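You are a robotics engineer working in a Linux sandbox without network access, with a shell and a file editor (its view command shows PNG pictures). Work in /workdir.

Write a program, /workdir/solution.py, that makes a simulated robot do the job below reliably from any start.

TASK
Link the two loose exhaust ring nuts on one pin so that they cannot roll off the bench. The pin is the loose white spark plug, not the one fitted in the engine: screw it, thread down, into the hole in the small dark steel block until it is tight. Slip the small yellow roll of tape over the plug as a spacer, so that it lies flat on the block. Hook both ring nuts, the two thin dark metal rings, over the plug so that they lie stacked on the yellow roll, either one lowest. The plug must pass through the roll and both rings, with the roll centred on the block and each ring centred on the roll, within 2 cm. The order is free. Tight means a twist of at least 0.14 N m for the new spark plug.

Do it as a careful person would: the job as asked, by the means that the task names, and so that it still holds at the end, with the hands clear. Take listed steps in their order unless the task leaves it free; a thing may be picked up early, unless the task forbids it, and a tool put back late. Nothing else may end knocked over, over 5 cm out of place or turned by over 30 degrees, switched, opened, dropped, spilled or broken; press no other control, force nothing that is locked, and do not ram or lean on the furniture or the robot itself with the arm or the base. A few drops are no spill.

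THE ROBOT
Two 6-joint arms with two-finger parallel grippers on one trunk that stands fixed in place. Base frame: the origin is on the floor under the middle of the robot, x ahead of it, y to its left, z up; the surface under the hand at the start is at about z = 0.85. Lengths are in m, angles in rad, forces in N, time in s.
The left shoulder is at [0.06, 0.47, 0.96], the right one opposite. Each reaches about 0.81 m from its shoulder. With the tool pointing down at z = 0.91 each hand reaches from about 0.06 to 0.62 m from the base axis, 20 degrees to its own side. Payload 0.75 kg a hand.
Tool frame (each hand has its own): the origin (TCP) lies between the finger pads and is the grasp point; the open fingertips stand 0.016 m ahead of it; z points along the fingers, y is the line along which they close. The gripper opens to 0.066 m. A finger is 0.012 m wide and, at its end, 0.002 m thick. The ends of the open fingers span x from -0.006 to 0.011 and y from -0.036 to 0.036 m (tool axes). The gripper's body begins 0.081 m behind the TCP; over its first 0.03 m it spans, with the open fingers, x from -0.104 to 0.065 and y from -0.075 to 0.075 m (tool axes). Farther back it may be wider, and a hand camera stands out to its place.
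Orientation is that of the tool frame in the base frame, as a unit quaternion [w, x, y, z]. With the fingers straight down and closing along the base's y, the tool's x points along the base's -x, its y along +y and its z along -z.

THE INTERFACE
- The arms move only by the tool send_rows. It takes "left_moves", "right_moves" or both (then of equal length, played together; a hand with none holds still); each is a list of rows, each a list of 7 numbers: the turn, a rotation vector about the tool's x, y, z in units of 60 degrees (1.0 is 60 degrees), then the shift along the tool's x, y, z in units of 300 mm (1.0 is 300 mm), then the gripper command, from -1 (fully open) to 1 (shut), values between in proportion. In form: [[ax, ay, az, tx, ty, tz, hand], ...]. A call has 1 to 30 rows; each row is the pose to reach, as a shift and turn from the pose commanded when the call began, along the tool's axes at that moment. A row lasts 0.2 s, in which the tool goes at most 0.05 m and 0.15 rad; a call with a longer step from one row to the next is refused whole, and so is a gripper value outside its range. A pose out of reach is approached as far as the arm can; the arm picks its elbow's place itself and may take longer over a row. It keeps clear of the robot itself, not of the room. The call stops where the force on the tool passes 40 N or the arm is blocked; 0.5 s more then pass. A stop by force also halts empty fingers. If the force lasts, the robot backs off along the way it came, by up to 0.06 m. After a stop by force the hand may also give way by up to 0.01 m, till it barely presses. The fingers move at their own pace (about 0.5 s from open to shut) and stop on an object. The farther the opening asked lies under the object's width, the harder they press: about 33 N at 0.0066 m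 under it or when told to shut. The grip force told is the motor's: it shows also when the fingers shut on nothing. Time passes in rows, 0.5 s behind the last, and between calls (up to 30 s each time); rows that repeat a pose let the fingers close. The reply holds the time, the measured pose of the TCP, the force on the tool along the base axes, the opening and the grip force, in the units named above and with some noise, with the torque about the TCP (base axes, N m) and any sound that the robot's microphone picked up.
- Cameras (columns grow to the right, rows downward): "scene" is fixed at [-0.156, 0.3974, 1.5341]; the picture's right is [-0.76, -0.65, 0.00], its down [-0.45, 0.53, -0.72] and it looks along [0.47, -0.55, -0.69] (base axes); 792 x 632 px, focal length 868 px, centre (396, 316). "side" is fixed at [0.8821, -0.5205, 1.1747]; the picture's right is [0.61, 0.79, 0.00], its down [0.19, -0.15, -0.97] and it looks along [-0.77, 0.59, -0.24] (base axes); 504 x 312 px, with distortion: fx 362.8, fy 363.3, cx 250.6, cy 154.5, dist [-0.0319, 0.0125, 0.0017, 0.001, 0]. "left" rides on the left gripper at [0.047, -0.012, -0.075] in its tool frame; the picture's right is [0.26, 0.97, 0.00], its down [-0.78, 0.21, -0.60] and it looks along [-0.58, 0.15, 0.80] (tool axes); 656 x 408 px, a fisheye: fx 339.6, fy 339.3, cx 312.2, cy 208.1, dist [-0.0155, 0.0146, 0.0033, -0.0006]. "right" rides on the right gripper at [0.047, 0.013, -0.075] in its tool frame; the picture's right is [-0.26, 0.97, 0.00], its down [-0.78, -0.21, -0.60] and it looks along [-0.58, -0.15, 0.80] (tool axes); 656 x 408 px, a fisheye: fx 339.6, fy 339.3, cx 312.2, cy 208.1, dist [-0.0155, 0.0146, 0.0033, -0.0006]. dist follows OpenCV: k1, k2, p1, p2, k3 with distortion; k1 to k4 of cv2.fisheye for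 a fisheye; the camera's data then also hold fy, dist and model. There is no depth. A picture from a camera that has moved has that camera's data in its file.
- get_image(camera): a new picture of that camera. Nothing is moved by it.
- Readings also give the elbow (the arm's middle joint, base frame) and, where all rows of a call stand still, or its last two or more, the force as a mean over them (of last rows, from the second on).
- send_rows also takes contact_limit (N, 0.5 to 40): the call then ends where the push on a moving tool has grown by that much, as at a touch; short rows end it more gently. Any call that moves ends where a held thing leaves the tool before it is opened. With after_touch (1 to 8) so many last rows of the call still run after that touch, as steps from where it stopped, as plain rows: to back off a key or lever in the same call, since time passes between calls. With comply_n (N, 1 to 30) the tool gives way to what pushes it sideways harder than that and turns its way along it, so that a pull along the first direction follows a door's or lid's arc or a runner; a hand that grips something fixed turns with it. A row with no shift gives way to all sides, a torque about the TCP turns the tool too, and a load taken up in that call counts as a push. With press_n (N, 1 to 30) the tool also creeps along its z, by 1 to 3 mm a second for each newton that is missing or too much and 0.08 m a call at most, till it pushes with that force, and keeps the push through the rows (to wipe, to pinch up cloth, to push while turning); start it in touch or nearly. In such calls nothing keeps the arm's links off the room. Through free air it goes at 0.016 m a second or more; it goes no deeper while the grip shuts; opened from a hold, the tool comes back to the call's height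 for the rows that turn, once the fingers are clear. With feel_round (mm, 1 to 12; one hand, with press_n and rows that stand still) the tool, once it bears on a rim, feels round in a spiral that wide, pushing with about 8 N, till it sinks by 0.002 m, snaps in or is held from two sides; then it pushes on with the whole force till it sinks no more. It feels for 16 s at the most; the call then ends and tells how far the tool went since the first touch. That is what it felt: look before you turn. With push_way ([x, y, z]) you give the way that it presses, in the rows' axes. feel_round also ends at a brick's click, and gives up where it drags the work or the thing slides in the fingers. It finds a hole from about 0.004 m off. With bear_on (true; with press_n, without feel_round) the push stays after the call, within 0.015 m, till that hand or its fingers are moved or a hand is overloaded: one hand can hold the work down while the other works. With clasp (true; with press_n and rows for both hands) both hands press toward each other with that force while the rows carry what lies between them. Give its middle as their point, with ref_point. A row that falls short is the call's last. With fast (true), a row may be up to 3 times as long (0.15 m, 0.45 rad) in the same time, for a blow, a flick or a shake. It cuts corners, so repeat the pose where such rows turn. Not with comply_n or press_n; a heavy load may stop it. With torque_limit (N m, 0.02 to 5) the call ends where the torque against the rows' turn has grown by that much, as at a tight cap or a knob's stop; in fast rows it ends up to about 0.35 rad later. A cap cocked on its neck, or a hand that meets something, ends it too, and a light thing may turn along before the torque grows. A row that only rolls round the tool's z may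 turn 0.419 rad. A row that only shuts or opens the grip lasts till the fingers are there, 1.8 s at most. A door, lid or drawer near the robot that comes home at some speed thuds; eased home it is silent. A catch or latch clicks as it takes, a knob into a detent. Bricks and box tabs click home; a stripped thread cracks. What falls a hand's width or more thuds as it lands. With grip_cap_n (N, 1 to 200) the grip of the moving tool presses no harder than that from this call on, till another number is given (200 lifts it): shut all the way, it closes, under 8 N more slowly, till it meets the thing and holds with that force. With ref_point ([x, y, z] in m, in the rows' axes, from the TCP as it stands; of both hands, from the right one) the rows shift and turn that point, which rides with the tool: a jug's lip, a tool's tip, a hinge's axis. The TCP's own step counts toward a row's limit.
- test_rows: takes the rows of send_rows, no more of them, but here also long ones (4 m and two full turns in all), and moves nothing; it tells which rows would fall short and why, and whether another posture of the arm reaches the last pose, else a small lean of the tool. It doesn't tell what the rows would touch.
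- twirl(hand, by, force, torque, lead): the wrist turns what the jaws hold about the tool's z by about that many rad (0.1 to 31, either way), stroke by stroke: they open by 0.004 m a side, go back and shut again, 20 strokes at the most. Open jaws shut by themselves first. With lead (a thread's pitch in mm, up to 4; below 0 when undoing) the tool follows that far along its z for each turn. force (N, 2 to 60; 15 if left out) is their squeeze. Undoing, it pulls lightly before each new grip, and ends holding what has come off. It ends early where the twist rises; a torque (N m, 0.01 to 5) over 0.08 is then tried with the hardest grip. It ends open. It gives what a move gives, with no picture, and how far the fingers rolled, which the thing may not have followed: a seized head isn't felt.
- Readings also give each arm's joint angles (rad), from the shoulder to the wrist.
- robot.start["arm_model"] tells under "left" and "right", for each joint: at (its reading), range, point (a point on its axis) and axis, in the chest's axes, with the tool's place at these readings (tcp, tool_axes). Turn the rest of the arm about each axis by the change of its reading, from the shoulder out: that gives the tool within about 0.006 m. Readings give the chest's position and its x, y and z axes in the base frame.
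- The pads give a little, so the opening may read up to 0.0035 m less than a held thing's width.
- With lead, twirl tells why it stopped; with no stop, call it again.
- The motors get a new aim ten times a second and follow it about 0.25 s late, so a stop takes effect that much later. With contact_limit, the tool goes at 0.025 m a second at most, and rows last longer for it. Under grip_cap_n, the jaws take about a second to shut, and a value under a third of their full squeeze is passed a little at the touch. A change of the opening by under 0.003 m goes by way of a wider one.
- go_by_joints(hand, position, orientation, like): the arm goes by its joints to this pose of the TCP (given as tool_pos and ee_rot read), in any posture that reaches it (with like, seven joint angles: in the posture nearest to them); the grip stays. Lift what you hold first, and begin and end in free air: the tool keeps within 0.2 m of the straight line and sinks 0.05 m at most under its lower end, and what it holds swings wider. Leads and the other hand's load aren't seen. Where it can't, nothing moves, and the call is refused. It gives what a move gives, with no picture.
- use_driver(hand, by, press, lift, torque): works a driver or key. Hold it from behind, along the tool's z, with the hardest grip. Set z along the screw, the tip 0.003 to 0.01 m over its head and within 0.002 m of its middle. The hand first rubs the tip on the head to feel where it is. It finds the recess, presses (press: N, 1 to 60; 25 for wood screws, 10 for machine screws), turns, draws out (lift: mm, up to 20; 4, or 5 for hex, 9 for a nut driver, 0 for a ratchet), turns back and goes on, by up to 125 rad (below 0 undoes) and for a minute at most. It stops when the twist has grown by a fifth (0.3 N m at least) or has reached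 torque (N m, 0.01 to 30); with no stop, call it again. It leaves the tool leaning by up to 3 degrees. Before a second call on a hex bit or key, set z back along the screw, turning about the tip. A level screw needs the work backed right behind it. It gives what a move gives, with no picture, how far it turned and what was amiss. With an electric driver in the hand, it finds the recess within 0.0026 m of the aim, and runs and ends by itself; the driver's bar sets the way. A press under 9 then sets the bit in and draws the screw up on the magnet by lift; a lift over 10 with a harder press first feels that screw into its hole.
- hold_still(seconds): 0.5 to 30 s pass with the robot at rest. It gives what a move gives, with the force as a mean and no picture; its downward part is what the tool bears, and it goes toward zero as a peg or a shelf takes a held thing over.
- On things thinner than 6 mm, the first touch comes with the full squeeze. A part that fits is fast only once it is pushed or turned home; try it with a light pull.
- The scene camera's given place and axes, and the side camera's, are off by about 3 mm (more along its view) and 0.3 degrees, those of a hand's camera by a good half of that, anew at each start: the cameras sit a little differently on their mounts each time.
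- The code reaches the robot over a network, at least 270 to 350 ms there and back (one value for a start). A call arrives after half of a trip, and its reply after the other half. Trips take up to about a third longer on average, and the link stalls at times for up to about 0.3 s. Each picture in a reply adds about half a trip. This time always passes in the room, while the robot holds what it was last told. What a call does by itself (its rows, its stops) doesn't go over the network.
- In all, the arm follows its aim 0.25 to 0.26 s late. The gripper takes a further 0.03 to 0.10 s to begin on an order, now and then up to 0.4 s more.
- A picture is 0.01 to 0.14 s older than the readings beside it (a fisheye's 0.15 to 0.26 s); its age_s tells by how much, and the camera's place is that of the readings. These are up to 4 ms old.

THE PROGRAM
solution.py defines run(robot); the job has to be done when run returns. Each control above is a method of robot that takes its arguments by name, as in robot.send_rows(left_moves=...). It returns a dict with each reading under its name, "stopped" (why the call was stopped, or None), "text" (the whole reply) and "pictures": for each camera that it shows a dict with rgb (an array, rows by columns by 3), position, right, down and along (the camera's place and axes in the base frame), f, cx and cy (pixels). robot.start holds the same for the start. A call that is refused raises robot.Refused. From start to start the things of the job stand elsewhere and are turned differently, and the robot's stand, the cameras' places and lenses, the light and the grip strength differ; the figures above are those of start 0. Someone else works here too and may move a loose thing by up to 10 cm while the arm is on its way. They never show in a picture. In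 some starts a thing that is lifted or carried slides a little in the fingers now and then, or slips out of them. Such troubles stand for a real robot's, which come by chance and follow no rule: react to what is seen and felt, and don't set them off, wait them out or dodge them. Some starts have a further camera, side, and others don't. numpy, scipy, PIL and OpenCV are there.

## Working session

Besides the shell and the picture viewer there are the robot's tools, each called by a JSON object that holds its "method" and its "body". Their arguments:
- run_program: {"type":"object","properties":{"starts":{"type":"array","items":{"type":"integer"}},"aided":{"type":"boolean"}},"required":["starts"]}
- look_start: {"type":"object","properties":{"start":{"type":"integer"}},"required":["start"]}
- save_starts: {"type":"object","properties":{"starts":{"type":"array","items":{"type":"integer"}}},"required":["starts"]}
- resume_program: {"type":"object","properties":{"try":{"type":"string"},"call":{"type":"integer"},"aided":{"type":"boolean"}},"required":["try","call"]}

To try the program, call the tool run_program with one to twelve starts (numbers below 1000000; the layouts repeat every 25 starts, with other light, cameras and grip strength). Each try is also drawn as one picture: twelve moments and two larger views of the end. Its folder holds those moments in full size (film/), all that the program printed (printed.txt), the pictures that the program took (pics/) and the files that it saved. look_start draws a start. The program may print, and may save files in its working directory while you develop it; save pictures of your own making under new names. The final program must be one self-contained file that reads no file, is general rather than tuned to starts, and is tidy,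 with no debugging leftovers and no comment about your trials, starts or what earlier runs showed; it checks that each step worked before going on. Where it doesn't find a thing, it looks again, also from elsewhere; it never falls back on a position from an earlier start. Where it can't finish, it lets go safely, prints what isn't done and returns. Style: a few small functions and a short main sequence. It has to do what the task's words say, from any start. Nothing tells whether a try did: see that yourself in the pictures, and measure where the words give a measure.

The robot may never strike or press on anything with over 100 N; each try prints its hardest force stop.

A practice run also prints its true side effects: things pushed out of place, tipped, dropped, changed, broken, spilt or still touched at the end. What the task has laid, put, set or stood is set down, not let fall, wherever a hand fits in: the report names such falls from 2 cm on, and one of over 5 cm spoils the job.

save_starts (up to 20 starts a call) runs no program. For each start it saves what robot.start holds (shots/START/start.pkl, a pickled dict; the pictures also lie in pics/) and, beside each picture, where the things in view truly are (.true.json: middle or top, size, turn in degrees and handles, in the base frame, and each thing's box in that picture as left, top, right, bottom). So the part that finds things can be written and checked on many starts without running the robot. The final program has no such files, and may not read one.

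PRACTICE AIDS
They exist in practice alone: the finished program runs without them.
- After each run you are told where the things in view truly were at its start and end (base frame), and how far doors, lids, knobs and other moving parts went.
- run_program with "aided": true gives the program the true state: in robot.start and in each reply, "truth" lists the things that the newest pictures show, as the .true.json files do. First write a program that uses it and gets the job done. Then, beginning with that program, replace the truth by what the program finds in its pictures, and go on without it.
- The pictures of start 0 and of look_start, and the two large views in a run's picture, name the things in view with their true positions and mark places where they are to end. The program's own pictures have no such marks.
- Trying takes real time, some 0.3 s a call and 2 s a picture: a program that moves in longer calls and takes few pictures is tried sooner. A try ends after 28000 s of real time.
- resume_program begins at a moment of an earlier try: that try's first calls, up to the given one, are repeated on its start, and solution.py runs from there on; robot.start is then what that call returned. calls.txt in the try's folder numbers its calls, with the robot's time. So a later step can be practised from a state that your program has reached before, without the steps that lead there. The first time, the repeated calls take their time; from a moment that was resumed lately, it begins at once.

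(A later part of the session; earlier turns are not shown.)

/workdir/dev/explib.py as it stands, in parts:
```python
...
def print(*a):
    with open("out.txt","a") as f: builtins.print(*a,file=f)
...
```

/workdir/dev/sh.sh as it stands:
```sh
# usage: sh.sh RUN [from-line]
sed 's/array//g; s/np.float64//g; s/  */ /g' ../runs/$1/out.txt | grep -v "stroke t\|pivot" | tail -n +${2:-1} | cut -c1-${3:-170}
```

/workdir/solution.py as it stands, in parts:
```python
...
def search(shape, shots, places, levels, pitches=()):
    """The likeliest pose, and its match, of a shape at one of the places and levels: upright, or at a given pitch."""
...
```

{"method": "run_program", "body": {"starts": [144,146,133,141,135,129]}}

```text
start 144: the program ran to its end; ended at 1034 s after 431 calls; force stops 0; side effects: none; picture: runs/030_start144/film.png
truly, at the start (base frame, m): spark plug stand middle [0.442, -0.034, 0.861], turned -11.0 degrees; insulating tape middle [0.62, -0.18, 0.86], turned -21.0 degrees; exhaust ring nut middle [0.378, 0.097, 0.855], turned 167.0 degrees; exhaust ring nut middle [0.366, 0.14, 0.855], turned 142.0 degrees; air box cover middle [0.447, 0.288, 1.079], turned -91.0 degrees; black air filter middle [0.446, 0.287, 1.068], turned -91.0 degrees; drive sprocket middle [0.389, 0.257, 0.929], turned to 0.0 degrees (shut 0.0, open 360.0); oil filler cap middle [0.506, 0.228, 1.029], turned -90.0 degrees; new spark plug middle [0.39, -0.15, 0.887], turned -90.0 degrees; gear lever middle [0.366, 0.275, 0.865], turned to -0.0 degrees (shut 0.0, open 24.0); yellow-edged page middle [0.457, 0.189, 0.85], its own corners [[0.34, 0.341, 0.85], [0.324, 0.051, 0.85], [0.573, 0.037, 0.85], [0.59, 0.327, 0.85]], 100% lying open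; flywheel middle [0.391, 0.369, 0.924], turned to 0.4 degrees (shut 0.0, open 360.0); moped engine middle [0.475, 0.32, 0.953], turned -90.0 degrees; advert page middle [0.437, 0.29, 0.85], its own corners [[0.296, 0.408, 0.85], [0.289, 0.183, 0.853], [0.578, 0.173, 0.85], [0.586, 0.397, 0.85]], 100% lying open; sale page middle [0.474, -0.265, 0.85], its own corners [[0.326, -0.118, 0.85], [0.322, -0.407, 0.854], [0.621, -0.413, 0.85], [0.626, -0.123, 0.85]], 100% lying open; black saddle middle [0.657, 0.054, 0.986], turned -90.0 degrees
truly, at the end (base frame, m): spark plug stand middle [0.444, -0.035, 0.861], turned -21.0 degrees; insulating tape middle [0.446, -0.034, 0.881], turned 4.0 degrees; exhaust ring nut middle [0.444, -0.033, 0.895], turned 153.0 degrees; exhaust ring nut middle [0.444, -0.034, 0.904], turned 154.0 degrees; air box cover middle [0.447, 0.288, 1.079], turned -91.0 degrees; black air filter middle [0.445, 0.287, 1.068], turned -91.0 degrees; flywheel middle [0.391, 0.369, 0.924], turned to 0.4 degrees (shut 0.0, open 360.0); drive sprocket middle [0.389, 0.257, 0.929], turned to 0.0 degrees (shut 0.0, open 360.0); gear lever middle [0.366, 0.275, 0.865], turned to -0.0 degrees (shut 0.0, open 24.0); moped engine middle [0.475, 0.32, 0.953], turned -90.0 degrees; oil filler cap middle [0.506, 0.228, 1.029], turned -90.0 degrees; sale page middle [0.474, -0.265, 0.85], its own corners [[0.327, -0.116, 0.85], [0.321, -0.406, 0.854], [0.621, -0.413, 0.85], [0.627, -0.123, 0.85]], 100% lying open; advert page middle [0.437, 0.29, 0.85], its own corners [[0.296, 0.408, 0.85], [0.289, 0.183, 0.853], [0.578, 0.172, 0.85], [0.586, 0.397, 0.85]], 100% lying open; rusty footrest bar middle [0.432, 0.527, 0.859], turned -90.0 degrees
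truly, parts that move: drive sprocket turns from 0 (shut) to 360 (open) degrees: 0 at the start, 0 to 0 on the way, 0 at the end; gear lever turns from 0 (shut) to 24 (open) degrees: -0 at the start, -0 to -0 on the way, -0 at the end; flywheel turns from 0 (shut) to 360 (open) degrees: 0.4 at the start, 0.4 to 0.4 on the way, 0.4 at the end; brake arm turns from 0 (shut) to 25 (open) degrees: -0 at the start, -0 to -0 on the way, -0 at the end; left red clip turns from 0 (shut) to 80 (open) degrees: -0 at the start, -0 to -0 on the way, -0 at the end; right red clip turns from 0 (shut) to 80 (open) degrees: -0 at the start, -0 to -0 on the way, -0 at the end; yellow latch turns from 0 (shut) to 80 (open) degrees: -0 at the start, -0 to -0 on the way, -0 at the end; tool box lid turns from 0 (shut) to 100 (open) degrees: -0 at the start, -0 to -0 on the way, -0 at the end
Setback: the plug has slipped out of the fingers
Setback: the fingers have missed the fallen plug
Done.

start 146: the program ran to its end; ended at 717 s after 301 calls; force stops 0; side effects: none; picture: runs/030_start146/film.png
truly, at the start (base frame, m): spark plug stand middle [0.423, 0.024, 0.861], turned -110.0 degrees; insulating tape middle [0.659, -0.111, 0.86], turned -110.0 degrees; exhaust ring nut middle [0.402, 0.121, 0.855], turned -9.0 degrees; exhaust ring nut middle [0.416, 0.19, 0.855], turned 142.0 degrees; new spark plug middle [0.44, -0.1, 0.887], turned -90.0 degrees; drive sprocket middle [0.439, 0.307, 0.929], turned to 0.0 degrees (shut 0.0, open 360.0); black air filter middle [0.496, 0.337, 1.068], turned -91.0 degrees; air box cover middle [0.497, 0.338, 1.079], turned -91.0 degrees; gear lever middle [0.416, 0.325, 0.865], turned to -0.0 degrees (shut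 0.0, open 24.0); oil filler cap middle [0.556, 0.278, 1.029], turned -90.0 degrees; yellow-edged page middle [0.507, 0.239, 0.85], its own corners [[0.39, 0.391, 0.85], [0.374, 0.101, 0.85], [0.623, 0.087, 0.85], [0.64, 0.377, 0.85]], 100% lying open; sale page middle [0.524, -0.215, 0.85], its own corners [[0.376, -0.068, 0.85], [0.372, -0.357, 0.854], [0.671, -0.363, 0.85], [0.676, -0.073, 0.85]], 100% lying open; flywheel middle [0.441, 0.419, 0.924], turned to 0.4 degrees (shut 0.0, open 360.0); advert page middle [0.487, 0.34, 0.85], its own corners [[0.346, 0.458, 0.85], [0.339, 0.233, 0.853], [0.628, 0.223, 0.85], [0.636, 0.447, 0.85]], 100% lying open; moped engine middle [0.525, 0.37, 0.953], turned -90.0 degrees
truly, at the end (base frame, m): spark plug stand middle [0.417, 0.027, 0.861], turned -122.0 degrees; insulating tape middle [0.415, 0.028, 0.881], turned -35.0 degrees; exhaust ring nut middle [0.417, 0.024, 0.895], turned -39.0 degrees; exhaust ring nut middle [0.415, 0.023, 0.904], turned 56.0 degrees; air box cover middle [0.497, 0.338, 1.079], turned -91.0 degrees; drive sprocket middle [0.439, 0.307, 0.929], turned to 0.0 degrees (shut 0.0, open 360.0); flywheel middle [0.441, 0.419, 0.924], turned to 0.4 degrees (shut 0.0, open 360.0); gear lever middle [0.416, 0.325, 0.865], turned to -0.0 degrees (shut 0.0, open 24.0); oil filler cap middle [0.556, 0.278, 1.029], turned -90.0 degrees; moped engine middle [0.525, 0.37, 0.953], turned -90.0 degrees; advert page middle [0.487, 0.34, 0.85], its own corners [[0.346, 0.458, 0.85], [0.339, 0.233, 0.853], [0.628, 0.222, 0.85], [0.636, 0.447, 0.85]], 100% lying open
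truly, parts that move: drive sprocket turns from 0 (shut) to 360 (open) degrees: 0 at the start, 0 to 0 on the way, 0 at the end; gear lever turns from 0 (shut) to 24 (open) degrees: -0 at the start, -0 to -0 on the way, -0 at the end; flywheel turns from 0 (shut) to 360 (open) degrees: 0.4 at the start, 0.4 to 0.4 on the way, 0.4 at the end; brake arm turns from 0 (shut) to 25 (open) degrees: -0 at the start, -0 to -0 on the way, -0 at the end; right red clip turns from 0 (shut) to 80 (open) degrees: -0 at the start, -0 to -0 on the way, -0 at the end; left red clip turns from 0 (shut) to 80 (open) degrees: -0 at the start, -0 to -0 on the way, -0 at the end; yellow latch turns from 0 (shut) to 80 (open) degrees: -0 at the start, -0 to -0 on the way, -0 at the end; tool box lid turns from 0 (shut) to 100 (open) degrees: -0 at the start, -0 to -0 on the way, -0 at the end
Done.

start 133: the program ran to its end; ended at 689 s after 293 calls; force stops 0; side effects: none; picture: runs/030_start133/film.png
truly, at the start (base frame, m): spark plug stand middle [0.408, -0.035, 0.861], turned -78.0 degrees; insulating tape middle [0.519, -0.093, 0.86], turned 72.0 degrees; exhaust ring nut middle [0.349, 0.063, 0.855], turned -106.0 degrees; exhaust ring nut middle [0.366, 0.14, 0.855], turned 142.0 degrees; new spark plug middle [0.39, -0.15, 0.887], turned -90.0 degrees; drive sprocket middle [0.389, 0.257, 0.929], turned to 0.0 degrees (shut 0.0, open 360.0); black air filter middle [0.446, 0.287, 1.068], turned -91.0 degrees; air box cover middle [0.447, 0.288, 1.079], turned -91.0 degrees; oil filler cap middle [0.506, 0.228, 1.029], turned -90.0 degrees; gear lever middle [0.366, 0.275, 0.865], turned to -0.0 degrees (shut 0.0, open 24.0); yellow-edged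 page middle [0.457, 0.189, 0.85], its own corners [[0.34, 0.341, 0.85], [0.324, 0.051, 0.85], [0.573, 0.037, 0.85], [0.59, 0.327, 0.85]], 100% lying open; moped engine middle [0.475, 0.32, 0.953], turned -90.0 degrees; flywheel middle [0.391, 0.369, 0.924], turned to 0.4 degrees (shut 0.0, open 360.0); sale page middle [0.474, -0.265, 0.85], its own corners [[0.326, -0.118, 0.85], [0.322, -0.407, 0.854], [0.621, -0.413, 0.85], [0.626, -0.123, 0.85]], 100% lying open; advert page middle [0.437, 0.29, 0.85], its own corners [[0.296, 0.408, 0.85], [0.289, 0.183, 0.853], [0.578, 0.173, 0.85], [0.586, 0.397, 0.85]], 100% lying open; black saddle middle [0.661, 0.055, 0.986], turned -91.0 degrees
truly, at the end (base frame, m): spark plug stand middle [0.408, -0.039, 0.861], turned -102.0 degrees; insulating tape middle [0.409, -0.039, 0.881], turned 54.0 degrees; exhaust ring nut middle [0.409, -0.039, 0.895], turned -86.0 degrees; exhaust ring nut middle [0.408, -0.039, 0.904], turned 156.0 degrees; air box cover middle [0.447, 0.288, 1.079], turned -91.0 degrees; black air filter middle [0.446, 0.287, 1.068], turned -91.0 degrees; flywheel middle [0.391, 0.369, 0.924], turned to 0.4 degrees (shut 0.0, open 360.0); drive sprocket middle [0.389, 0.257, 0.929], turned to 0.0 degrees (shut 0.0, open 360.0); gear lever middle [0.366, 0.275, 0.865], turned to -0.0 degrees (shut 0.0, open 24.0); moped engine middle [0.475, 0.32, 0.953], turned -90.0 degrees; oil filler cap middle [0.506, 0.228, 1.029], turned -90.0 degrees; sale page middle [0.474, -0.265, 0.85], its own corners [[0.326, -0.118, 0.85], [0.322, -0.407, 0.854], [0.621, -0.413, 0.85], [0.626, -0.123, 0.85]], 100% lying open; advert page middle [0.437, 0.29, 0.85], its own corners [[0.296, 0.408, 0.85], [0.289, 0.183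, 0.853], [0.578, 0.172, 0.85], [0.586, 0.397, 0.85]], 100% lying open; rusty footrest bar middle [0.432, 0.527, 0.859], turned -90.0 degrees
truly, parts that move: drive sprocket turns from 0 (shut) to 360 (open) degrees: 0 at the start, 0 to 0 on the way, 0 at the end; gear lever turns from 0 (shut) to 24 (open) degrees: -0 at the start, -0 to -0 on the way, -0 at the end; flywheel turns from 0 (shut) to 360 (open) degrees: 0.4 at the start, 0.4 to 0.4 on the way, 0.4 at the end; brake arm turns from 0 (shut) to 25 (open) degrees: -0 at the start, -0 to -0 on the way, -0 at the end; yellow latch turns from 0 (shut) to 80 (open) degrees: -0 at the start, -0 to -0 on the way, -0 at the end; left red clip turns from 0 (shut) to 80 (open) degrees: -0 at the start, -0 to -0 on the way, -0 at the end; right red clip turns from 0 (shut) to 80 (open) degrees: -0 at the start, -0 to -0 on the way, -0 at the end; tool box lid turns from 0 (shut) to 100 (open) degrees: -0 at the start, -0 to -0 on the way, -0 at the end
Done.

start 141: the program ran to its end; ended at 815 s after 373 calls; force stops 0; side effects: none; picture: runs/030_start141/film.png
truly, at the start (base frame, m): spark plug stand middle [0.421, -0.026, 0.861], turned -129.0 degrees; insulating tape middle [0.426, -0.214, 0.86], turned -66.0 degrees; exhaust ring nut middle [0.289, 0.05, 0.854], turned 11.0 degrees; exhaust ring nut middle [0.295, 0.127, 0.855], turned -99.0 degrees; new spark plug middle [0.34, -0.15, 0.887], turned -90.0 degrees; black air filter middle [0.396, 0.287, 1.068], turned -91.0 degrees; drive sprocket middle [0.339, 0.257, 0.929], turned to 0.0 degrees (shut 0.0, open 360.0); air box cover middle [0.397, 0.288, 1.079], turned -91.0 degrees; oil filler cap middle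 [0.456, 0.228, 1.029], turned -90.0 degrees; yellow-edged page middle [0.407, 0.189, 0.85], its own corners [[0.29, 0.341, 0.85], [0.274, 0.052, 0.85], [0.523, 0.037, 0.85], [0.54, 0.327, 0.85]], 100% lying open; gear lever middle [0.316, 0.275, 0.865], turned to -0.0 degrees (shut 0.0, open 24.0); moped engine middle [0.425, 0.32, 0.953], turned -90.0 degrees; sale page middle [0.424, -0.265, 0.85], its own corners [[0.276, -0.118, 0.85], [0.272, -0.407, 0.854], [0.571, -0.413, 0.85], [0.576, -0.123, 0.85]], 100% lying open; advert page middle [0.387, 0.29, 0.85], its own corners [[0.246, 0.408, 0.85], [0.239, 0.183, 0.853], [0.528, 0.173, 0.85], [0.536, 0.397, 0.85]], 100% lying open; flywheel middle [0.341, 0.369, 0.924], turned to 0.4 degrees (shut 0.0, open 360.0); black saddle middle [0.61, 0.055, 0.986], turned -91.0 degrees
truly, at the end (base frame, m): spark plug stand middle [0.421, -0.028, 0.861], turned -145.0 degrees; insulating tape middle [0.422, -0.027, 0.881], turned -20.0 degrees; exhaust ring nut middle [0.424, -0.026, 0.895], turned 17.0 degrees; exhaust ring nut middle [0.423, -0.026, 0.904], turned -101.0 degrees; air box cover middle [0.397, 0.288, 1.079], turned -91.0 degrees; black air filter middle [0.396, 0.287, 1.068], turned -91.0 degrees; flywheel middle [0.341, 0.369, 0.924], turned to 0.4 degrees (shut 0.0, open 360.0); drive sprocket middle [0.339, 0.257, 0.929], turned to 0.0 degrees (shut 0.0, open 360.0); gear lever middle [0.316, 0.275, 0.865], turned to -0.0 degrees (shut 0.0, open 24.0); oil filler cap middle [0.456, 0.228, 1.029], turned -90.0 degrees; moped engine middle [0.425, 0.32, 0.953], turned -90.0 degrees; old spark plug middle [0.423, 0.536, 0.969], turned -84.0 degrees; sale page middle [0.424, -0.265, 0.85], its own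 corners [[0.276, -0.118, 0.85], [0.272, -0.408, 0.854], [0.572, -0.412, 0.85], [0.576, -0.122, 0.85]], 100% lying open; advert page middle [0.387, 0.29, 0.85], its own corners [[0.246, 0.408, 0.85], [0.239, 0.183, 0.853], [0.528, 0.173, 0.85], [0.536, 0.397, 0.85]], 100% lying open; rusty footrest bar middle [0.382, 0.527, 0.859], turned -90.0 degrees; brake arm middle [0.562, 0.344, 1.033], turned to -0.0 degrees (shut 0.0, open 25.0)
truly, parts that move: drive sprocket turns from 0 (shut) to 360 (open) degrees: 0 at the start, 0 to 0 on the way, 0 at the end; gear lever turns from 0 (shut) to 24 (open) degrees: -0 at the start, -0 to -0 on the way, -0 at the end; flywheel turns from 0 (shut) to 360 (open) degrees: 0.4 at the start, 0.4 to 0.4 on the way, 0.4 at the end; brake arm turns from 0 (shut) to 25 (open) degrees: -0 at the start, -0 to -0 on the way, -0 at the end; left red clip turns from 0 (shut) to 80 (open) degrees: -0 at the start, -0 to -0 on the way, -0 at the end; yellow latch turns from 0 (shut) to 80 (open) degrees: -0 at the start, -0 to -0 on the way, -0 at the end; right red clip turns from 0 (shut) to 80 (open) degrees: -0 at the start, -0 to -0 on the way, -0 at the end; tool box lid turns from 0 (shut) to 100 (open) degrees: -0 at the start, -0 to -0 on the way, -0 at the end
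Done.

start 135: the program ran to its end; ended at 812 s after 352 calls; force stops 0; side effects: none; picture: runs/030_start135/film.png
truly, at the start (base frame, m): spark plug stand middle [0.362, -0.031, 0.861], turned 106.0 degrees; insulating tape middle [0.464, -0.001, 0.859], turned -92.0 degrees; exhaust ring nut middle [0.328, 0.097, 0.855], turned 167.0 degrees; exhaust ring nut middle [0.316, 0.14, 0.855], turned 142.0 degrees; black air filter middle [0.396, 0.287, 1.068], turned -91.0 degrees; air box cover middle [0.397, 0.288, 1.079], turned -91.0 degrees; oil filler cap middle [0.456, 0.228, 1.029], turned -90.0 degrees; drive sprocket middle [0.339, 0.257, 0.929], turned to 0.0 degrees (shut 0.0, open 360.0); moped engine middle [0.425, 0.32, 0.953], turned -90.0 degrees; gear lever middle [0.316, 0.275, 0.865], turned to -0.0 degrees (shut 0.0, open 24.0); yellow-edged page middle [0.407, 0.189, 0.85], its own corners [[0.29, 0.341, 0.85], [0.274, 0.051, 0.85], [0.523, 0.037, 0.85], [0.54, 0.327, 0.85]], 100% lying open; flywheel middle [0.341, 0.369, 0.924], turned to 0.4 degrees (shut 0.0, open 360.0); new spark plug middle [0.34, -0.15, 0.887], turned -90.0 degrees; advert page middle [0.387, 0.29, 0.85], its own corners [[0.246, 0.408, 0.85], [0.239, 0.183, 0.853], [0.528, 0.173, 0.85], [0.536, 0.397, 0.85]], 100% lying open; brake arm middle [0.562, 0.343, 1.033], turned to -0.0 degrees (shut 0.0, open 25.0); black saddle middle [0.627, 0.056, 0.986], turned -81.0 degrees
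truly, at the end (base frame, m): spark plug stand middle [0.36, -0.033, 0.861], turned 93.0 degrees; insulating tape middle [0.362, -0.034, 0.881], turned -72.0 degrees; exhaust ring nut middle [0.36, -0.032, 0.895], turned 160.0 degrees; exhaust ring nut middle [0.36, -0.036, 0.904], turned 154.0 degrees; air box cover middle [0.397, 0.288, 1.079], turned -91.0 degrees; black air filter middle [0.396, 0.287, 1.068], turned -91.0 degrees; flywheel middle [0.341, 0.369, 0.924], turned to 0.4 degrees (shut 0.0, open 360.0); drive sprocket middle [0.339, 0.257, 0.929], turned to 0.0 degrees (shut 0.0, open 360.0); gear lever middle [0.316, 0.275, 0.865], turned to -0.0 degrees (shut 0.0, open 24.0); oil filler cap middle [0.456, 0.228, 1.029], turned -90.0 degrees; moped engine middle [0.425, 0.32, 0.953], turned -90.0 degrees; sale page middle [0.424, -0.265, 0.85], its own corners [[0.276, -0.118, 0.85], [0.273, -0.407, 0.854], [0.572, -0.412, 0.85], [0.576, -0.122, 0.85]], 100% lying open; advert page middle [0.387, 0.29, 0.85], its own corners [[0.246, 0.408, 0.85], [0.239, 0.183, 0.853], [0.528, 0.173, 0.85], [0.536, 0.397, 0.85]], 100% lying open; rusty footrest bar middle [0.382, 0.527, 0.859], turned -90.0 degrees; brake arm middle [0.562, 0.343, 1.033], turned to -0.0 degrees (shut 0.0, open 25.0); yellow-edged page middle [0.407, 0.189, 0.85], its own corners [[0.29, 0.341, 0.85], [0.274, 0.051, 0.85], [0.523, 0.037, 0.85], [0.54, 0.327, 0.85]], 100% lying open
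truly, parts that move: drive sprocket turns from 0 (shut) to 360 (open) degrees: 0 at the start, 0 to 0 on the way, 0 at the end; gear lever turns from 0 (shut) to 24 (open) degrees: -0 at the start, -0 to -0 on the way, -0 at the end; flywheel turns from 0 (shut) to 360 (open) degrees: 0.4 at the start, 0.4 to 0.4 on the way, 0.4 at the end; brake arm turns from 0 (shut) to 25 (open) degrees: -0 at the start, -0 to -0 on the way, -0 at the end; right red clip turns from 0 (shut) to 80 (open) degrees: -0 at the start, -0 to -0 on the way, -0 at the end; left red clip turns from 0 (shut) to 80 (open) degrees: -0 at the start, -0 to -0 on the way, -0 at the end; yellow latch turns from 0 (shut) to 80 (open) degrees: -0 at the start, -0 to -0 on the way, -0 at the end
Setback: the plug has slipped in the fingers
Done.

start 129: the program ran to its end; ended at 665 s after 290 calls; force stops 0; side effects: none; picture: runs/030_start129/film.png
truly, at the start (base frame, m): spark plug stand middle [0.343, -0.132, 0.861], turned 26.0 degrees; insulating tape middle [0.534, -0.261, 0.86], turned -91.0 degrees; exhaust ring nut middle [0.286, -0.033, 0.855], turned -167.0 degrees; exhaust ring nut middle [0.316, 0.04, 0.855], turned 142.0 degrees; old spark plug middle [0.423, 0.436, 0.969], turned -84.0 degrees; new spark plug middle [0.34, -0.25, 0.887], turned -90.0 degrees; air box cover middle [0.397, 0.188, 1.079], turned -91.0 degrees; rusty footrest bar middle [0.382, 0.427, 0.859], turned -90.0 degrees; flywheel middle [0.341, 0.269, 0.924], turned to 0.4 degrees (shut 0.0, open 360.0); black air filter middle [0.396, 0.187, 1.068], turned -91.0 degrees; sale page middle [0.424, -0.365, 0.85], its own corners [[0.276, -0.218, 0.85], [0.272, -0.507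, 0.854], [0.571, -0.513, 0.85], [0.576, -0.223, 0.85]], 100% lying open; headline page middle [0.463, 0.396, 0.85], its own corners [[0.303, 0.568, 0.852], [0.258, 0.282, 0.85], [0.623, 0.224, 0.85], [0.668, 0.51, 0.854]], 100% lying open; moped engine middle [0.425, 0.22, 0.953], turned -90.0 degrees; brake arm middle [0.562, 0.244, 1.033], turned to -0.0 degrees (shut 0.0, open 25.0); drive sprocket middle [0.339, 0.157, 0.929], turned to 0.0 degrees (shut 0.0, open 360.0); front wheel middle [0.622, 0.294, 1.029], turned -90.0 degrees
truly, at the end (base frame, m): spark plug stand middle [0.342, -0.135, 0.861], turned 13.0 degrees; insulating tape middle [0.343, -0.135, 0.881], turned -86.0 degrees; exhaust ring nut middle [0.342, -0.135, 0.895], turned -146.0 degrees; exhaust ring nut middle [0.34, -0.138, 0.904], turned 175.0 degrees; air box cover middle [0.396, 0.188, 1.079], turned -91.0 degrees; black air filter middle [0.395, 0.188, 1.068], turned -91.0 degrees; flywheel middle [0.341, 0.269, 0.924], turned to 0.4 degrees (shut 0.0, open 360.0); old spark plug middle [0.423, 0.436, 0.969], turned -84.0 degrees; sale page middle [0.424, -0.365, 0.85], its own corners [[0.276, -0.218, 0.85], [0.272, -0.508, 0.854], [0.571, -0.513, 0.85], [0.576, -0.223, 0.85]], 100% lying open; drive sprocket middle [0.339, 0.157, 0.929], turned to 0.0 degrees (shut 0.0, open 360.0); moped engine middle [0.425, 0.22, 0.953], turned -90.0 degrees; new spark plug middle [0.342, -0.135, 0.894], turned -81.0 degrees; gear lever middle [0.316, 0.175, 0.865], turned to -0.0 degrees (shut 0.0, open 24.0); rusty footrest bar middle [0.382, 0.427, 0.859], turned -90.0 degrees; oil filler cap middle [0.456, 0.128, 1.029], turned -90.0 degrees; advert page middle [0.387, 0.19, 0.85],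 its own corners [[0.246, 0.308, 0.85], [0.238, 0.083, 0.853], [0.528, 0.073, 0.85], [0.536, 0.297, 0.85]], 100% lying open
truly, parts that move: flywheel turns from 0 (shut) to 360 (open) degrees: 0.4 at the start, 0.4 to 0.4 on the way, 0.4 at the end; brake arm turns from 0 (shut) to 25 (open) degrees: -0 at the start, -0 to -0 on the way, -0 at the end; drive sprocket turns from 0 (shut) to 360 (open) degrees: 0 at the start, 0 to 0 on the way, 0 at the end; gear lever turns from 0 (shut) to 24 (open) degrees: -0 at the start, -0 to -0 on the way, -0 at the end; left red clip turns from 0 (shut) to 80 (open) degrees: -0 at the start, -0 to -0 on the way, -0 at the end; yellow latch turns from 0 (shut) to 80 (open) degrees: -0 at the start, -0 to -0 on the way, -0 at the end; right red clip turns from 0 (shut) to 80 (open) degrees: -0 at the start, -0 to -0 on the way, -0 at the end; clear organiser cover turns from 0 (shut) to 85 (open) degrees: -0 at the start, -0 to -0 on the way, -0 at the end
Done.
```

```bash
cd /workdir; cp dev/final_v27.py solution.py; python3 - <<'E'
import re,glob,numpy as np
for d in sorted(glob.glob('runs/030_*')):
    rows=[];z=None
    for l in open(d+'/out.txt'):
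        if 'stroke t' in l: z=float(re.search(r'z (-?[\d.]+) ',l).group(1))
        if 'rise' in l: rows.append((z,float(l.split()[1])))
        if 'seat' in l or 'SETBACK' in l: print('   ',l.strip())
    free=[r for z,r in rows[:-8]]
    print(d,len(rows),'free max %.2f'%max(free),'| last z',rows[-1][0],' '.join('%d'%round(100*r) for z,r in rows[-22:]))
E
grep -B8 -A3 "SETBACK" runs/030_start135/out.txt | sed 's/array//g; s/np.float64//g; s/  */ /g' | cut -c1-170
```

```text
    seat 1.3
runs/030_start129 66 free max 0.04 | last z 0.0 2 1 -1 1 -1 -2 -1 -3 -2 0 2 1 2 -4 -2 -2 4 0 -1 16 31 24
    seat 0.6
runs/030_start133 68 free max 0.08 | last z 0.0 2 1 4 4 6 0 7 2 -3 8 -4 -4 1 0 3 4 3 -4 8 11 21 24
    SETBACK the plug has slipped in the fingers
    seat 0.7
runs/030_start135 66 free max 0.08 | last z 0.0 -3 2 -2 1 2 -1 4 -2 8 0 2 4 1 4 5 0 -1 1 1 11 21 24
    seat 1.2
runs/030_start141 90 free max 0.07 | last z 0.2 1 -1 2 0 -1 -5 3 -5 3 -5 -1 -5 -6 -6 -1 -2 1 -2 0 4 21 26
    SETBACK the plug has slipped out of the fingers
    SETBACK the fingers have missed the fallen plug
    seat -0.1
runs/030_start144 66 free max 0.10 | last z 0.0 0 2 -3 3 3 -1 1 3 4 4 4 1 -4 -2 -9 10 0 2 1 -1 21 22
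    seat 0.8
runs/030_start146 67 free max 0.08 | last z 0.0 -2 3 2 4 -11 1 -11 4 -1 -5 -1 2 -4 1 1 -3 -2 1 3 10 18 30
 search block [(([ 0.3617, -0.0285, 0.85 ]), ([0., 0.]), (0.87))]
 search tape [(([0.4642, 0.0017, 0.85 ]), ([0., 0.]), (0.79))]
 search ring [(([0.3285, 0.0978, 0.85 ]), ([0., 0.]), (0.82))]
 search ring [(([0.3163, 0.1418, 0.85 ]), ([0., 0.]), (0.81))]
 search plug [(([ 0.34 , -0.1475, 0.85 ]), ([0., 0.]), (0.6)), (([ 0.4059, -0.0061, 0.872 ]), ([0., 0.]), (0.22))]
 choice take the plug cost 0.2 ['right', (49, 10), 10]
 confirm plug [0.6 0.5 0. ] 0.51 far [1. 1. 0.] 0.51 
 gripped t 116.2 miss [ 0.3 1.2 -0.4] [ 0.1 -0.1 0.2] gap 0.021
SETBACK the plug has slipped in the fingers
 hold [([-0.6, -0.3, 0. ]), ([ 1., 0., -0.]), (0.19)] [([2. , 0.1, 1.6]), ([-1., 0., 0.]), (0.25)] 0.0098
 pressed [-0.47 -1.16 -4.18] 0 [0.2, 1.6, 5.4]
 pressed [-0.61 -1.59 -5.39] 0 [-3.4, -4.3, 0.5]
```

{"method": "run_program", "body": {"starts": [213,214,215,216,217,218,219,220,221,222,223,224]}}

```text
start 213: the program ran to its end; ended at 673 s after 287 calls; force stops 0; side effects: none; picture: runs/031_start213/film.png
truly, at the start (base frame, m): spark plug stand middle [0.329, -0.114, 0.861], turned -31.0 degrees; insulating tape middle [0.503, -0.304, 0.86], turned 21.0 degrees; exhaust ring nut middle [0.328, -0.003, 0.855], turned 167.0 degrees; exhaust ring nut middle [0.316, 0.04, 0.855], turned 142.0 degrees; black air filter middle [0.396, 0.187, 1.068], turned -91.0 degrees; air box cover middle [0.397, 0.188, 1.079], turned -91.0 degrees; drive sprocket middle [0.339, 0.157, 0.929], turned to 0.0 degrees (shut 0.0, open 360.0); oil filler cap middle [0.456, 0.128, 1.029], turned -90.0 degrees; new spark plug middle [0.34, -0.25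, 0.887], turned -90.0 degrees; gear lever middle [0.316, 0.175, 0.865], turned to -0.0 degrees (shut 0.0, open 24.0); yellow-edged page middle [0.407, 0.089, 0.85], its own corners [[0.29, 0.241, 0.85], [0.274, -0.049, 0.85], [0.523, -0.063, 0.85], [0.54, 0.227, 0.85]], 100% lying open; moped engine middle [0.425, 0.22, 0.953], turned -90.0 degrees; sale page middle [0.424, -0.365, 0.85], its own corners [[0.276, -0.218, 0.85], [0.271, -0.507, 0.854], [0.571, -0.513, 0.85], [0.576, -0.223, 0.85]], 100% lying open; flywheel middle [0.341, 0.269, 0.924], turned to 0.4 degrees (shut 0.0, open 360.0); advert page middle [0.387, 0.19, 0.85], its own corners [[0.246, 0.308, 0.85], [0.239, 0.083, 0.853], [0.528, 0.073, 0.85], [0.536, 0.297, 0.85]], 100% lying open; black saddle middle [0.607, -0.046, 0.986], turned -90.0 degrees
truly, at the end (base frame, m): spark plug stand middle [0.329, -0.117, 0.861], turned -41.0 degrees; insulating tape middle [0.33, -0.117, 0.881], turned 59.0 degrees; exhaust ring nut middle [0.329, -0.118, 0.895], turned 140.0 degrees; exhaust ring nut middle [0.33, -0.117, 0.904], turned 138.0 degrees; air box cover middle [0.397, 0.188, 1.079], turned -91.0 degrees; black air filter middle [0.396, 0.187, 1.068], turned -91.0 degrees; flywheel middle [0.341, 0.269, 0.924], turned to 0.4 degrees (shut 0.0, open 360.0); sale page middle [0.424, -0.365, 0.85], its own corners [[0.276, -0.218, 0.85], [0.271, -0.507, 0.854], [0.571, -0.513, 0.85], [0.576, -0.223, 0.85]], 100% lying open; drive sprocket middle [0.339, 0.157, 0.929], turned to 0.0 degrees (shut 0.0, open 360.0); rusty footrest bar middle [0.382, 0.427, 0.859], turned -90.0 degrees; moped engine middle [0.425, 0.22, 0.953], turned -90.0 degrees; gear lever middle [0.316, 0.175, 0.865],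 turned to -0.0 degrees (shut 0.0, open 24.0); new spark plug middle [0.329, -0.117, 0.894], turned -79.0 degrees; oil filler cap middle [0.456, 0.128, 1.029], turned -90.0 degrees; advert page middle [0.387, 0.19, 0.85], its own corners [[0.246, 0.308, 0.85], [0.239, 0.083, 0.853], [0.528, 0.072, 0.85], [0.536, 0.297, 0.85]], 100% lying open; headline page middle [0.463, 0.396, 0.85], its own corners [[0.303, 0.568, 0.852], [0.258, 0.282, 0.85], [0.623, 0.224, 0.85], [0.668, 0.51, 0.854]], 100% lying open
truly, parts that move: drive sprocket turns from 0 (shut) to 360 (open) degrees: 0 at the start, 0 to 0 on the way, 0 at the end; gear lever turns from 0 (shut) to 24 (open) degrees: -0 at the start, -0 to -0 on the way, -0 at the end; flywheel turns from 0 (shut) to 360 (open) degrees: 0.4 at the start, 0.4 to 0.4 on the way, 0.4 at the end; brake arm turns from 0 (shut) to 25 (open) degrees: -0 at the start, -0 to -0 on the way, -0 at the end; left red clip turns from 0 (shut) to 80 (open) degrees: -0 at the start, -0 to -0 on the way, -0 at the end; right red clip turns from 0 (shut) to 80 (open) degrees: -0 at the start, -0 to -0 on the way, -0 at the end; yellow latch turns from 0 (shut) to 80 (open) degrees: -0 at the start, -0 to -0 on the way, -0 at the end; clear organiser cover turns from 0 (shut) to 85 (open) degrees: -0 at the start, -0 to -0 on the way, -0 at the end
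Done.

start 214: the program ran to its end; ended at 660 s after 306 calls; force stops 0; side effects: none; picture: runs/031_start214/film.png
truly, at the start (base frame, m): spark plug stand middle [0.355, 0.068, 0.861], turned -55.0 degrees; insulating tape middle [0.345, -0.13, 0.86], turned 148.0 degrees; exhaust ring nut middle [0.328, 0.197, 0.855], turned 167.0 degrees; exhaust ring nut middle [0.316, 0.24, 0.855], turned 142.0 degrees; air box cover middle [0.397, 0.388, 1.079], turned -91.0 degrees; black air filter middle [0.396, 0.387, 1.068], turned -91.0 degrees; oil filler cap middle [0.456, 0.328, 1.029], turned -90.0 degrees; drive sprocket middle [0.339, 0.357, 0.929], turned to 0.0 degrees (shut 0.0, open 360.0); new spark plug middle [0.34, -0.05, 0.887], turned -90.0 degrees; moped engine middle [0.425, 0.42, 0.953], turned -90.0 degrees; gear lever middle [0.316, 0.375, 0.865], turned to -0.0 degrees (shut 0.0, open 24.0); yellow-edged page middle [0.407, 0.289, 0.85], its own corners [[0.29, 0.441, 0.85], [0.274, 0.151, 0.85], [0.523, 0.137, 0.85], [0.54, 0.427, 0.85]], 100% lying open; flywheel middle [0.341, 0.469, 0.924], turned to 0.4 degrees (shut 0.0, open 360.0); advert page middle [0.387, 0.39, 0.85], its own corners [[0.246, 0.508, 0.85], [0.239, 0.283, 0.853], [0.528, 0.273, 0.85], [0.536, 0.497, 0.85]], 100% lying open; brake arm middle [0.562, 0.443, 1.033], turned to -0.0 degrees (shut 0.0, open 25.0); sale page middle [0.424, -0.165, 0.85], its own corners [[0.276, -0.018, 0.85], [0.272, -0.307, 0.854], [0.571, -0.313, 0.85], [0.576, -0.023, 0.85]], 100% lying open
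truly, at the end (base frame, m): spark plug stand middle [0.353, 0.069, 0.861], turned -61.0 degrees; insulating tape middle [0.352, 0.07, 0.881], turned 170.0 degrees; exhaust ring nut middle [0.351, 0.071, 0.895], turned 38.0 degrees; exhaust ring nut middle [0.351, 0.071, 0.904], turned 68.0 degrees; air box cover middle [0.397, 0.388, 1.079], turned -91.0 degrees; drive sprocket middle [0.339, 0.357, 0.929], turned to 0.0 degrees (shut 0.0, open 360.0); flywheel middle [0.341, 0.469, 0.924], turned to 0.4 degrees (shut 0.0, open 360.0); oil filler cap middle [0.456, 0.328, 1.029], turned -90.0 degrees; gear lever middle [0.316, 0.375, 0.865], turned to -0.0 degrees (shut 0.0, open 24.0); moped engine middle [0.425, 0.42, 0.953], turned -90.0 degrees; advert page middle [0.387, 0.39, 0.85], its own corners [[0.247, 0.508, 0.85], [0.239, 0.283, 0.853], [0.528, 0.272, 0.85], [0.536, 0.497, 0.85]], 100% lying open; yellow-edged page middle [0.407, 0.29, 0.855], its own corners [[0.292, 0.442, 0.854], [0.274, 0.153, 0.863], [0.519, 0.148, 0.887], [0.541, 0.425, 0.85]], 100% lying open; sale page middle [0.424, -0.165, 0.85], its own corners [[0.276, -0.018, 0.85], [0.272, -0.307, 0.854], [0.571, -0.313, 0.85], [0.576, -0.023, 0.85]], 100% lying open; brake arm middle [0.562, 0.443, 1.033], turned to -0.0 degrees (shut 0.0, open 25.0); new spark plug middle [0.353, 0.069, 0.894], turned -109.0 degrees
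truly, parts that move: drive sprocket turns from 0 (shut) to 360 (open) degrees: 0 at the start, 0 to 0 on the way, 0 at the end; gear lever turns from 0 (shut) to 24 (open) degrees: -0 at the start, -0 to -0 on the way, -0 at the end; flywheel turns from 0 (shut) to 360 (open) degrees: 0.4 at the start, 0.4 to 0.4 on the way, 0.4 at the end; brake arm turns from 0 (shut) to 25 (open) degrees: -0 at the start, -0 to -0 on the way, -0 at the end; yellow latch turns from 0 (shut) to 80 (open) degrees: -0 at the start, -0 to -0 on the way, -0 at the end; left red clip turns from 0 (shut) to 80 (open) degrees: -0 at the start, -0 to -0 on the way, -0 at the end; right red clip turns from 0 (shut) to 80 (open) degrees: -0 at the start, -0 to -0 on the way, -0 at the end; tool box lid turns from 0 (shut) to 100 (open) degrees: -0 at the start, -0 to -0 on the way, -0 at the end
Done.

start 215: the program ran to its end; ended at 761 s after 350 calls; force stops 0; side effects: none; picture: runs/031_start215/film.png
truly, at the start (base frame, m): spark plug stand middle [0.334, -0.137, 0.861], turned 110.0 degrees; insulating tape middle [0.455, -0.162, 0.859], turned 2.0 degrees; exhaust ring nut middle [0.328, -0.003, 0.855], turned 167.0 degrees; exhaust ring nut middle [0.316, 0.04, 0.855], turned 142.0 degrees; black air filter middle [0.396, 0.187, 1.068], turned -91.0 degrees; air box cover middle [0.397, 0.188, 1.079], turned -91.0 degrees; drive sprocket middle [0.339, 0.157, 0.929], turned to 0.0 degrees (shut 0.0, open 360.0); oil filler cap middle [0.456, 0.128, 1.029], turned -90.0 degrees; gear lever middle [0.316, 0.175, 0.865], turned to -0.0 degrees (shut 0.0, open 24.0); yellow-edged page middle [0.407, 0.089, 0.85], its own corners [[0.29, 0.241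, 0.85], [0.274, -0.049, 0.85], [0.523, -0.063, 0.85], [0.54, 0.227, 0.85]], 100% lying open; sale page middle [0.424, -0.365, 0.85], its own corners [[0.276, -0.218, 0.85], [0.271, -0.507, 0.854], [0.571, -0.513, 0.85], [0.576, -0.223, 0.85]], 100% lying open; new spark plug middle [0.34, -0.25, 0.887], turned -90.0 degrees; moped engine middle [0.425, 0.22, 0.953], turned -90.0 degrees; flywheel middle [0.341, 0.269, 0.924], turned to 0.4 degrees (shut 0.0, open 360.0); advert page middle [0.387, 0.19, 0.85], its own corners [[0.246, 0.308, 0.85], [0.239, 0.083, 0.853], [0.528, 0.073, 0.85], [0.536, 0.297, 0.85]], 100% lying open; right red clip middle [0.671, -0.349, 0.954], turned to -0.0 degrees (shut 0.0, open 80.0)
truly, at the end (base frame, m): spark plug stand middle [0.33, -0.141, 0.861], turned 102.0 degrees; insulating tape middle [0.332, -0.14, 0.881], turned -30.0 degrees; exhaust ring nut middle [0.332, -0.143, 0.895], turned 137.0 degrees; exhaust ring nut middle [0.33, -0.145, 0.904], turned 135.0 degrees; air box cover middle [0.397, 0.188, 1.079], turned -91.0 degrees; black air filter middle [0.396, 0.187, 1.068], turned -91.0 degrees; flywheel middle [0.341, 0.269, 0.924], turned to 0.4 degrees (shut 0.0, open 360.0); sale page middle [0.424, -0.365, 0.85], its own corners [[0.276, -0.218, 0.85], [0.272, -0.508, 0.854], [0.571, -0.513, 0.85], [0.576, -0.223, 0.85]], 100% lying open; drive sprocket middle [0.339, 0.157, 0.929], turned to 0.0 degrees (shut 0.0, open 360.0); new spark plug middle [0.33, -0.141, 0.894], turned -78.0 degrees; moped engine middle [0.425, 0.22, 0.953], turned -90.0 degrees; rusty footrest bar middle [0.382, 0.427, 0.859], turned -90.0 degrees; gear lever middle [0.316, 0.175, 0.865], turned to -0.0 degrees (shut 0.0, open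 24.0); oil filler cap middle [0.456, 0.128, 1.029], turned -90.0 degrees; advert page middle [0.387, 0.19, 0.85], its own corners [[0.246, 0.308, 0.85], [0.239, 0.083, 0.853], [0.528, 0.073, 0.85], [0.536, 0.297, 0.85]], 100% lying open; headline page middle [0.463, 0.396, 0.85], its own corners [[0.303, 0.568, 0.852], [0.258, 0.282, 0.85], [0.623, 0.224, 0.85], [0.668, 0.51, 0.854]], 100% lying open
truly, parts that move: drive sprocket turns from 0 (shut) to 360 (open) degrees: 0 at the start, 0 to 0 on the way, 0 at the end; gear lever turns from 0 (shut) to 24 (open) degrees: -0 at the start, -0 to -0 on the way, -0 at the end; flywheel turns from 0 (shut) to 360 (open) degrees: 0.4 at the start, 0.4 to 0.4 on the way, 0.4 at the end; right red clip turns from 0 (shut) to 80 (open) degrees: -0 at the start, -0 to -0 on the way, -0 at the end; brake arm turns from 0 (shut) to 25 (open) degrees: -0 at the start, -0 to -0 on the way, -0 at the end; left red clip turns from 0 (shut) to 80 (open) degrees: -0 at the start, -0 to -0 on the way, -0 at the end; yellow latch turns from 0 (shut) to 80 (open) degrees: -0 at the start, -0 to -0 on the way, -0 at the end; clear organiser cover turns from 0 (shut) to 85 (open) degrees: -0 at the start, -0 to -0 on the way, -0 at the end
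Setback: the tape has slipped out of the fingers
Done.

start 216: the program ran to its end; ended at 1092 s after 500 calls; force stops 0; side effects: none; picture: runs/031_start216/film.png
truly, at the start (base frame, m): spark plug stand middle [0.421, -0.026, 0.861], turned -129.0 degrees; insulating tape middle [0.426, -0.214, 0.86], turned -66.0 degrees; exhaust ring nut middle [0.289, 0.05, 0.854], turned 11.0 degrees; exhaust ring nut middle [0.295, 0.127, 0.855], turned -99.0 degrees; new spark plug middle [0.34, -0.15, 0.887], turned -90.0 degrees; oil filler cap middle [0.456, 0.228, 1.029], turned -90.0 degrees; drive sprocket middle [0.339, 0.257, 0.929], turned to 0.0 degrees (shut 0.0, open 360.0); black air filter middle [0.396, 0.287, 1.068], turned -91.0 degrees; air box cover middle [0.397, 0.288, 1.079], turned -91.0 degrees; sale page middle [0.424, -0.265, 0.85], its own corners [[0.276, -0.118, 0.85], [0.272, -0.407, 0.854], [0.571, -0.413, 0.85], [0.576, -0.123, 0.85]], 100% lying open; yellow-edged page middle [0.407, 0.189, 0.85], its own corners [[0.29, 0.341, 0.85], [0.274, 0.051, 0.85], [0.523, 0.037, 0.85], [0.54, 0.327, 0.85]], 100% lying open; gear lever middle [0.316, 0.275, 0.865], turned to -0.0 degrees (shut 0.0, open 24.0); moped engine middle [0.425, 0.32, 0.953], turned -90.0 degrees; advert page middle [0.387, 0.29, 0.85], its own corners [[0.246, 0.408, 0.85], [0.239, 0.183, 0.853], [0.528, 0.173, 0.85], [0.536, 0.397, 0.85]], 100% lying open; black saddle middle [0.61, 0.055, 0.986], turned -91.0 degrees; flywheel middle [0.341, 0.369, 0.924], turned to 0.4 degrees (shut 0.0, open 360.0)
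truly, at the end (base frame, m): spark plug stand middle [0.426, -0.029, 0.861], turned -133.0 degrees; insulating tape middle [0.427, -0.029, 0.881], turned -61.0 degrees; exhaust ring nut middle [0.426, -0.03, 0.895], turned -14.0 degrees; exhaust ring nut middle [0.428, -0.028, 0.904], turned -105.0 degrees; air box cover middle [0.397, 0.288, 1.079], turned -91.0 degrees; black air filter middle [0.396, 0.287, 1.068], turned -91.0 degrees; flywheel middle [0.341, 0.369, 0.924], turned to 0.4 degrees (shut 0.0, open 360.0); drive sprocket middle [0.339, 0.257, 0.929], turned to 0.0 degrees (shut 0.0, open 360.0); gear lever middle [0.316, 0.275, 0.865], turned to -0.0 degrees (shut 0.0, open 24.0); oil filler cap middle [0.456, 0.228, 1.029], turned -90.0 degrees; moped engine middle [0.425, 0.32, 0.953], turned -90.0 degrees; sale page middle [0.424, -0.265, 0.85], its own corners [[0.276, -0.118, 0.85], [0.272, -0.407, 0.854], [0.571, -0.413, 0.85], [0.576, -0.123, 0.85]], 100% lying open; advert page middle [0.387, 0.29, 0.85], its own corners [[0.246, 0.408, 0.85], [0.239, 0.183, 0.853], [0.528, 0.173, 0.85], [0.536, 0.397, 0.85]], 100% lying open; rusty footrest bar middle [0.382, 0.527, 0.859], turned -90.0 degrees; brake arm middle [0.562, 0.343, 1.033], turned to -0.0 degrees (shut 0.0, open 25.0); yellow-edged page middle [0.407, 0.189, 0.85], its own corners [[0.29, 0.341, 0.85], [0.274, 0.051, 0.85], [0.523, 0.037, 0.85], [0.54, 0.327, 0.85]], 100% lying open
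truly, parts that move: drive sprocket turns from 0 (shut) to 360 (open) degrees: 0 at the start, 0 to 0 on the way, 0 at the end; gear lever turns from 0 (shut) to 24 (open) degrees: -0 at the start, -0 to -0 on the way, -0 at the end; flywheel turns from 0 (shut) to 360 (open) degrees: 0.4 at the start, 0.4 to 0.4 on the way, 0.4 at the end; brake arm turns from 0 (shut) to 25 (open) degrees: -0 at the start, -0 to -0 on the way, -0 at the end; yellow latch turns from 0 (shut) to 80 (open) degrees: -0 at the start, -0 to -0 on the way, -0 at the end; left red clip turns from 0 (shut) to 80 (open) degrees: -0 at the start, -0 to -0 on the way, -0 at the end; right red clip turns from 0 (shut) to 80 (open) degrees: -0 at the start, -0 to -0 on the way, -0 at the end; tool box lid turns from 0 (shut) to 100 (open) degrees: -0 at the start, -0 to -0 on the way, -0 at the end
Setback: the arm has not followed
Setback: the arm has not followed
Done.

start 217: the program ran to its end; ended at 650 s after 293 calls; force stops 0; side effects: none; picture: runs/031_start217/film.png
truly, at the start (base frame, m): spark plug stand middle [0.322, -0.047, 0.861], turned 22.0 degrees; insulating tape middle [0.452, -0.212, 0.86], turned 44.0 degrees; exhaust ring nut middle [0.283, 0.059, 0.854], turned 72.0 degrees; exhaust ring nut middle [0.298, 0.137, 0.855], turned 102.0 degrees; oil filler cap middle [0.456, 0.228, 1.029], turned -90.0 degrees; drive sprocket middle [0.339, 0.257, 0.929], turned to 0.0 degrees (shut 0.0, open 360.0); black air filter middle [0.396, 0.287, 1.068], turned -91.0 degrees; air box cover middle [0.397, 0.288, 1.079], turned -91.0 degrees; new spark plug middle [0.34, -0.15, 0.887], turned -90.0 degrees; yellow-edged page middle [0.407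, 0.189, 0.85], its own corners [[0.29, 0.341, 0.85], [0.274, 0.051, 0.85], [0.523, 0.037, 0.85], [0.54, 0.327, 0.85]], 100% lying open; gear lever middle [0.316, 0.275, 0.865], turned to -0.0 degrees (shut 0.0, open 24.0); sale page middle [0.424, -0.265, 0.85], its own corners [[0.276, -0.118, 0.85], [0.272, -0.407, 0.854], [0.571, -0.413, 0.85], [0.576, -0.123, 0.85]], 100% lying open; moped engine middle [0.425, 0.32, 0.953], turned -90.0 degrees; advert page middle [0.387, 0.29, 0.85], its own corners [[0.246, 0.408, 0.85], [0.239, 0.183, 0.853], [0.528, 0.172, 0.85], [0.536, 0.397, 0.85]], 100% lying open; flywheel middle [0.341, 0.369, 0.924], turned to 0.4 degrees (shut 0.0, open 360.0); black saddle middle [0.615, 0.055, 0.986], turned -91.0 degrees
truly, at the end (base frame, m): spark plug stand middle [0.317, -0.048, 0.861], turned 16.0 degrees; insulating tape middle [0.318, -0.049, 0.881], turned 69.0 degrees; exhaust ring nut middle [0.314, -0.047, 0.895], turned 49.0 degrees; exhaust ring nut middle [0.317, -0.047, 0.904], turned 92.0 degrees; air box cover middle [0.397, 0.288, 1.079], turned -91.0 degrees; black air filter middle [0.395, 0.287, 1.068], turned -91.0 degrees; flywheel middle [0.341, 0.369, 0.924], turned to 0.4 degrees (shut 0.0, open 360.0); drive sprocket middle [0.339, 0.257, 0.929], turned to 0.0 degrees (shut 0.0, open 360.0); gear lever middle [0.316, 0.275, 0.865], turned to -0.0 degrees (shut 0.0, open 24.0); moped engine middle [0.425, 0.32, 0.953], turned -90.0 degrees; oil filler cap middle [0.456, 0.228, 1.029], turned -90.0 degrees; sale page middle [0.424, -0.265, 0.85], its own corners [[0.276, -0.118, 0.85], [0.272, -0.407, 0.854], [0.571, -0.413, 0.85], [0.576, -0.123, 0.85]], 100% lying open; advert page middle [0.387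, 0.29, 0.85], its own corners [[0.247, 0.408, 0.85], [0.239, 0.183, 0.853], [0.528, 0.172, 0.85], [0.536, 0.397, 0.85]], 100% lying open; rusty footrest bar middle [0.382, 0.527, 0.859], turned -90.0 degrees; brake arm middle [0.562, 0.343, 1.033], turned to -0.0 degrees (shut 0.0, open 25.0); yellow-edged page middle [0.407, 0.19, 0.854], its own corners [[0.292, 0.342, 0.85], [0.274, 0.052, 0.852], [0.512, 0.051, 0.883], [0.541, 0.325, 0.85]], 100% lying open
truly, parts that move: drive sprocket turns from 0 (shut) to 360 (open) degrees: 0 at the start, 0 to 0 on the way, 0 at the end; gear lever turns from 0 (shut) to 24 (open) degrees: -0 at the start, -0 to -0 on the way, -0 at the end; flywheel turns from 0 (shut) to 360 (open) degrees: 0.4 at the start, 0.4 to 0.4 on the way, 0.4 at the end; brake arm turns from 0 (shut) to 25 (open) degrees: -0 at the start, -0 to -0 on the way, -0 at the end; right red clip turns from 0 (shut) to 80 (open) degrees: -0 at the start, -0 to -0 on the way, -0 at the end; left red clip turns from 0 (shut) to 80 (open) degrees: -0 at the start, -0 to -0 on the way, -0 at the end; yellow latch turns from 0 (shut) to 80 (open) degrees: -0 at the start, -0 to -0 on the way, -0 at the end; tool box lid turns from 0 (shut) to 100 (open) degrees: -0 at the start, -0 to -0 on the way, -0 at the end
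Done.

start 218: the program ran to its end; ended at 769 s after 381 calls; force stops 0; side effects: none; picture: runs/031_start218/film.png
truly, at the start (base frame, m): spark plug stand middle [0.372, -0.023, 0.861], turned 169.0 degrees; insulating tape middle [0.475, -0.262, 0.86], turned 16.0 degrees; exhaust ring nut middle [0.288, 0.064, 0.855], turned 4.0 degrees; exhaust ring nut middle [0.299, 0.131, 0.855], turned -69.0 degrees; drive sprocket middle [0.339, 0.257, 0.929], turned to 0.0 degrees (shut 0.0, open 360.0); oil filler cap middle [0.456, 0.228, 1.029], turned -90.0 degrees; black air filter middle [0.396, 0.287, 1.068], turned -91.0 degrees; air box cover middle [0.397, 0.288, 1.079], turned -91.0 degrees; new spark plug middle [0.34, -0.15, 0.887], turned -90.0 degrees; yellow-edged page middle [0.407, 0.189, 0.85], its own corners [[0.29, 0.341, 0.85], [0.274, 0.052, 0.85], [0.523, 0.037, 0.85], [0.54, 0.327, 0.85]], 100% lying open; gear lever middle [0.316, 0.275, 0.865], turned to -0.0 degrees (shut 0.0, open 24.0); moped engine middle [0.425, 0.32, 0.953], turned -90.0 degrees; sale page middle [0.424, -0.265, 0.85], its own corners [[0.276, -0.118, 0.85], [0.272, -0.407, 0.854], [0.571, -0.413, 0.85], [0.576, -0.123, 0.85]], 100% lying open; advert page middle [0.387, 0.29, 0.85], its own corners [[0.246, 0.408, 0.85], [0.239, 0.183, 0.853], [0.528, 0.173, 0.85], [0.536, 0.397, 0.85]], 100% lying open; flywheel middle [0.341, 0.369, 0.924], turned to 0.4 degrees (shut 0.0, open 360.0); black saddle middle [0.61, 0.055, 0.986], turned -91.0 degrees
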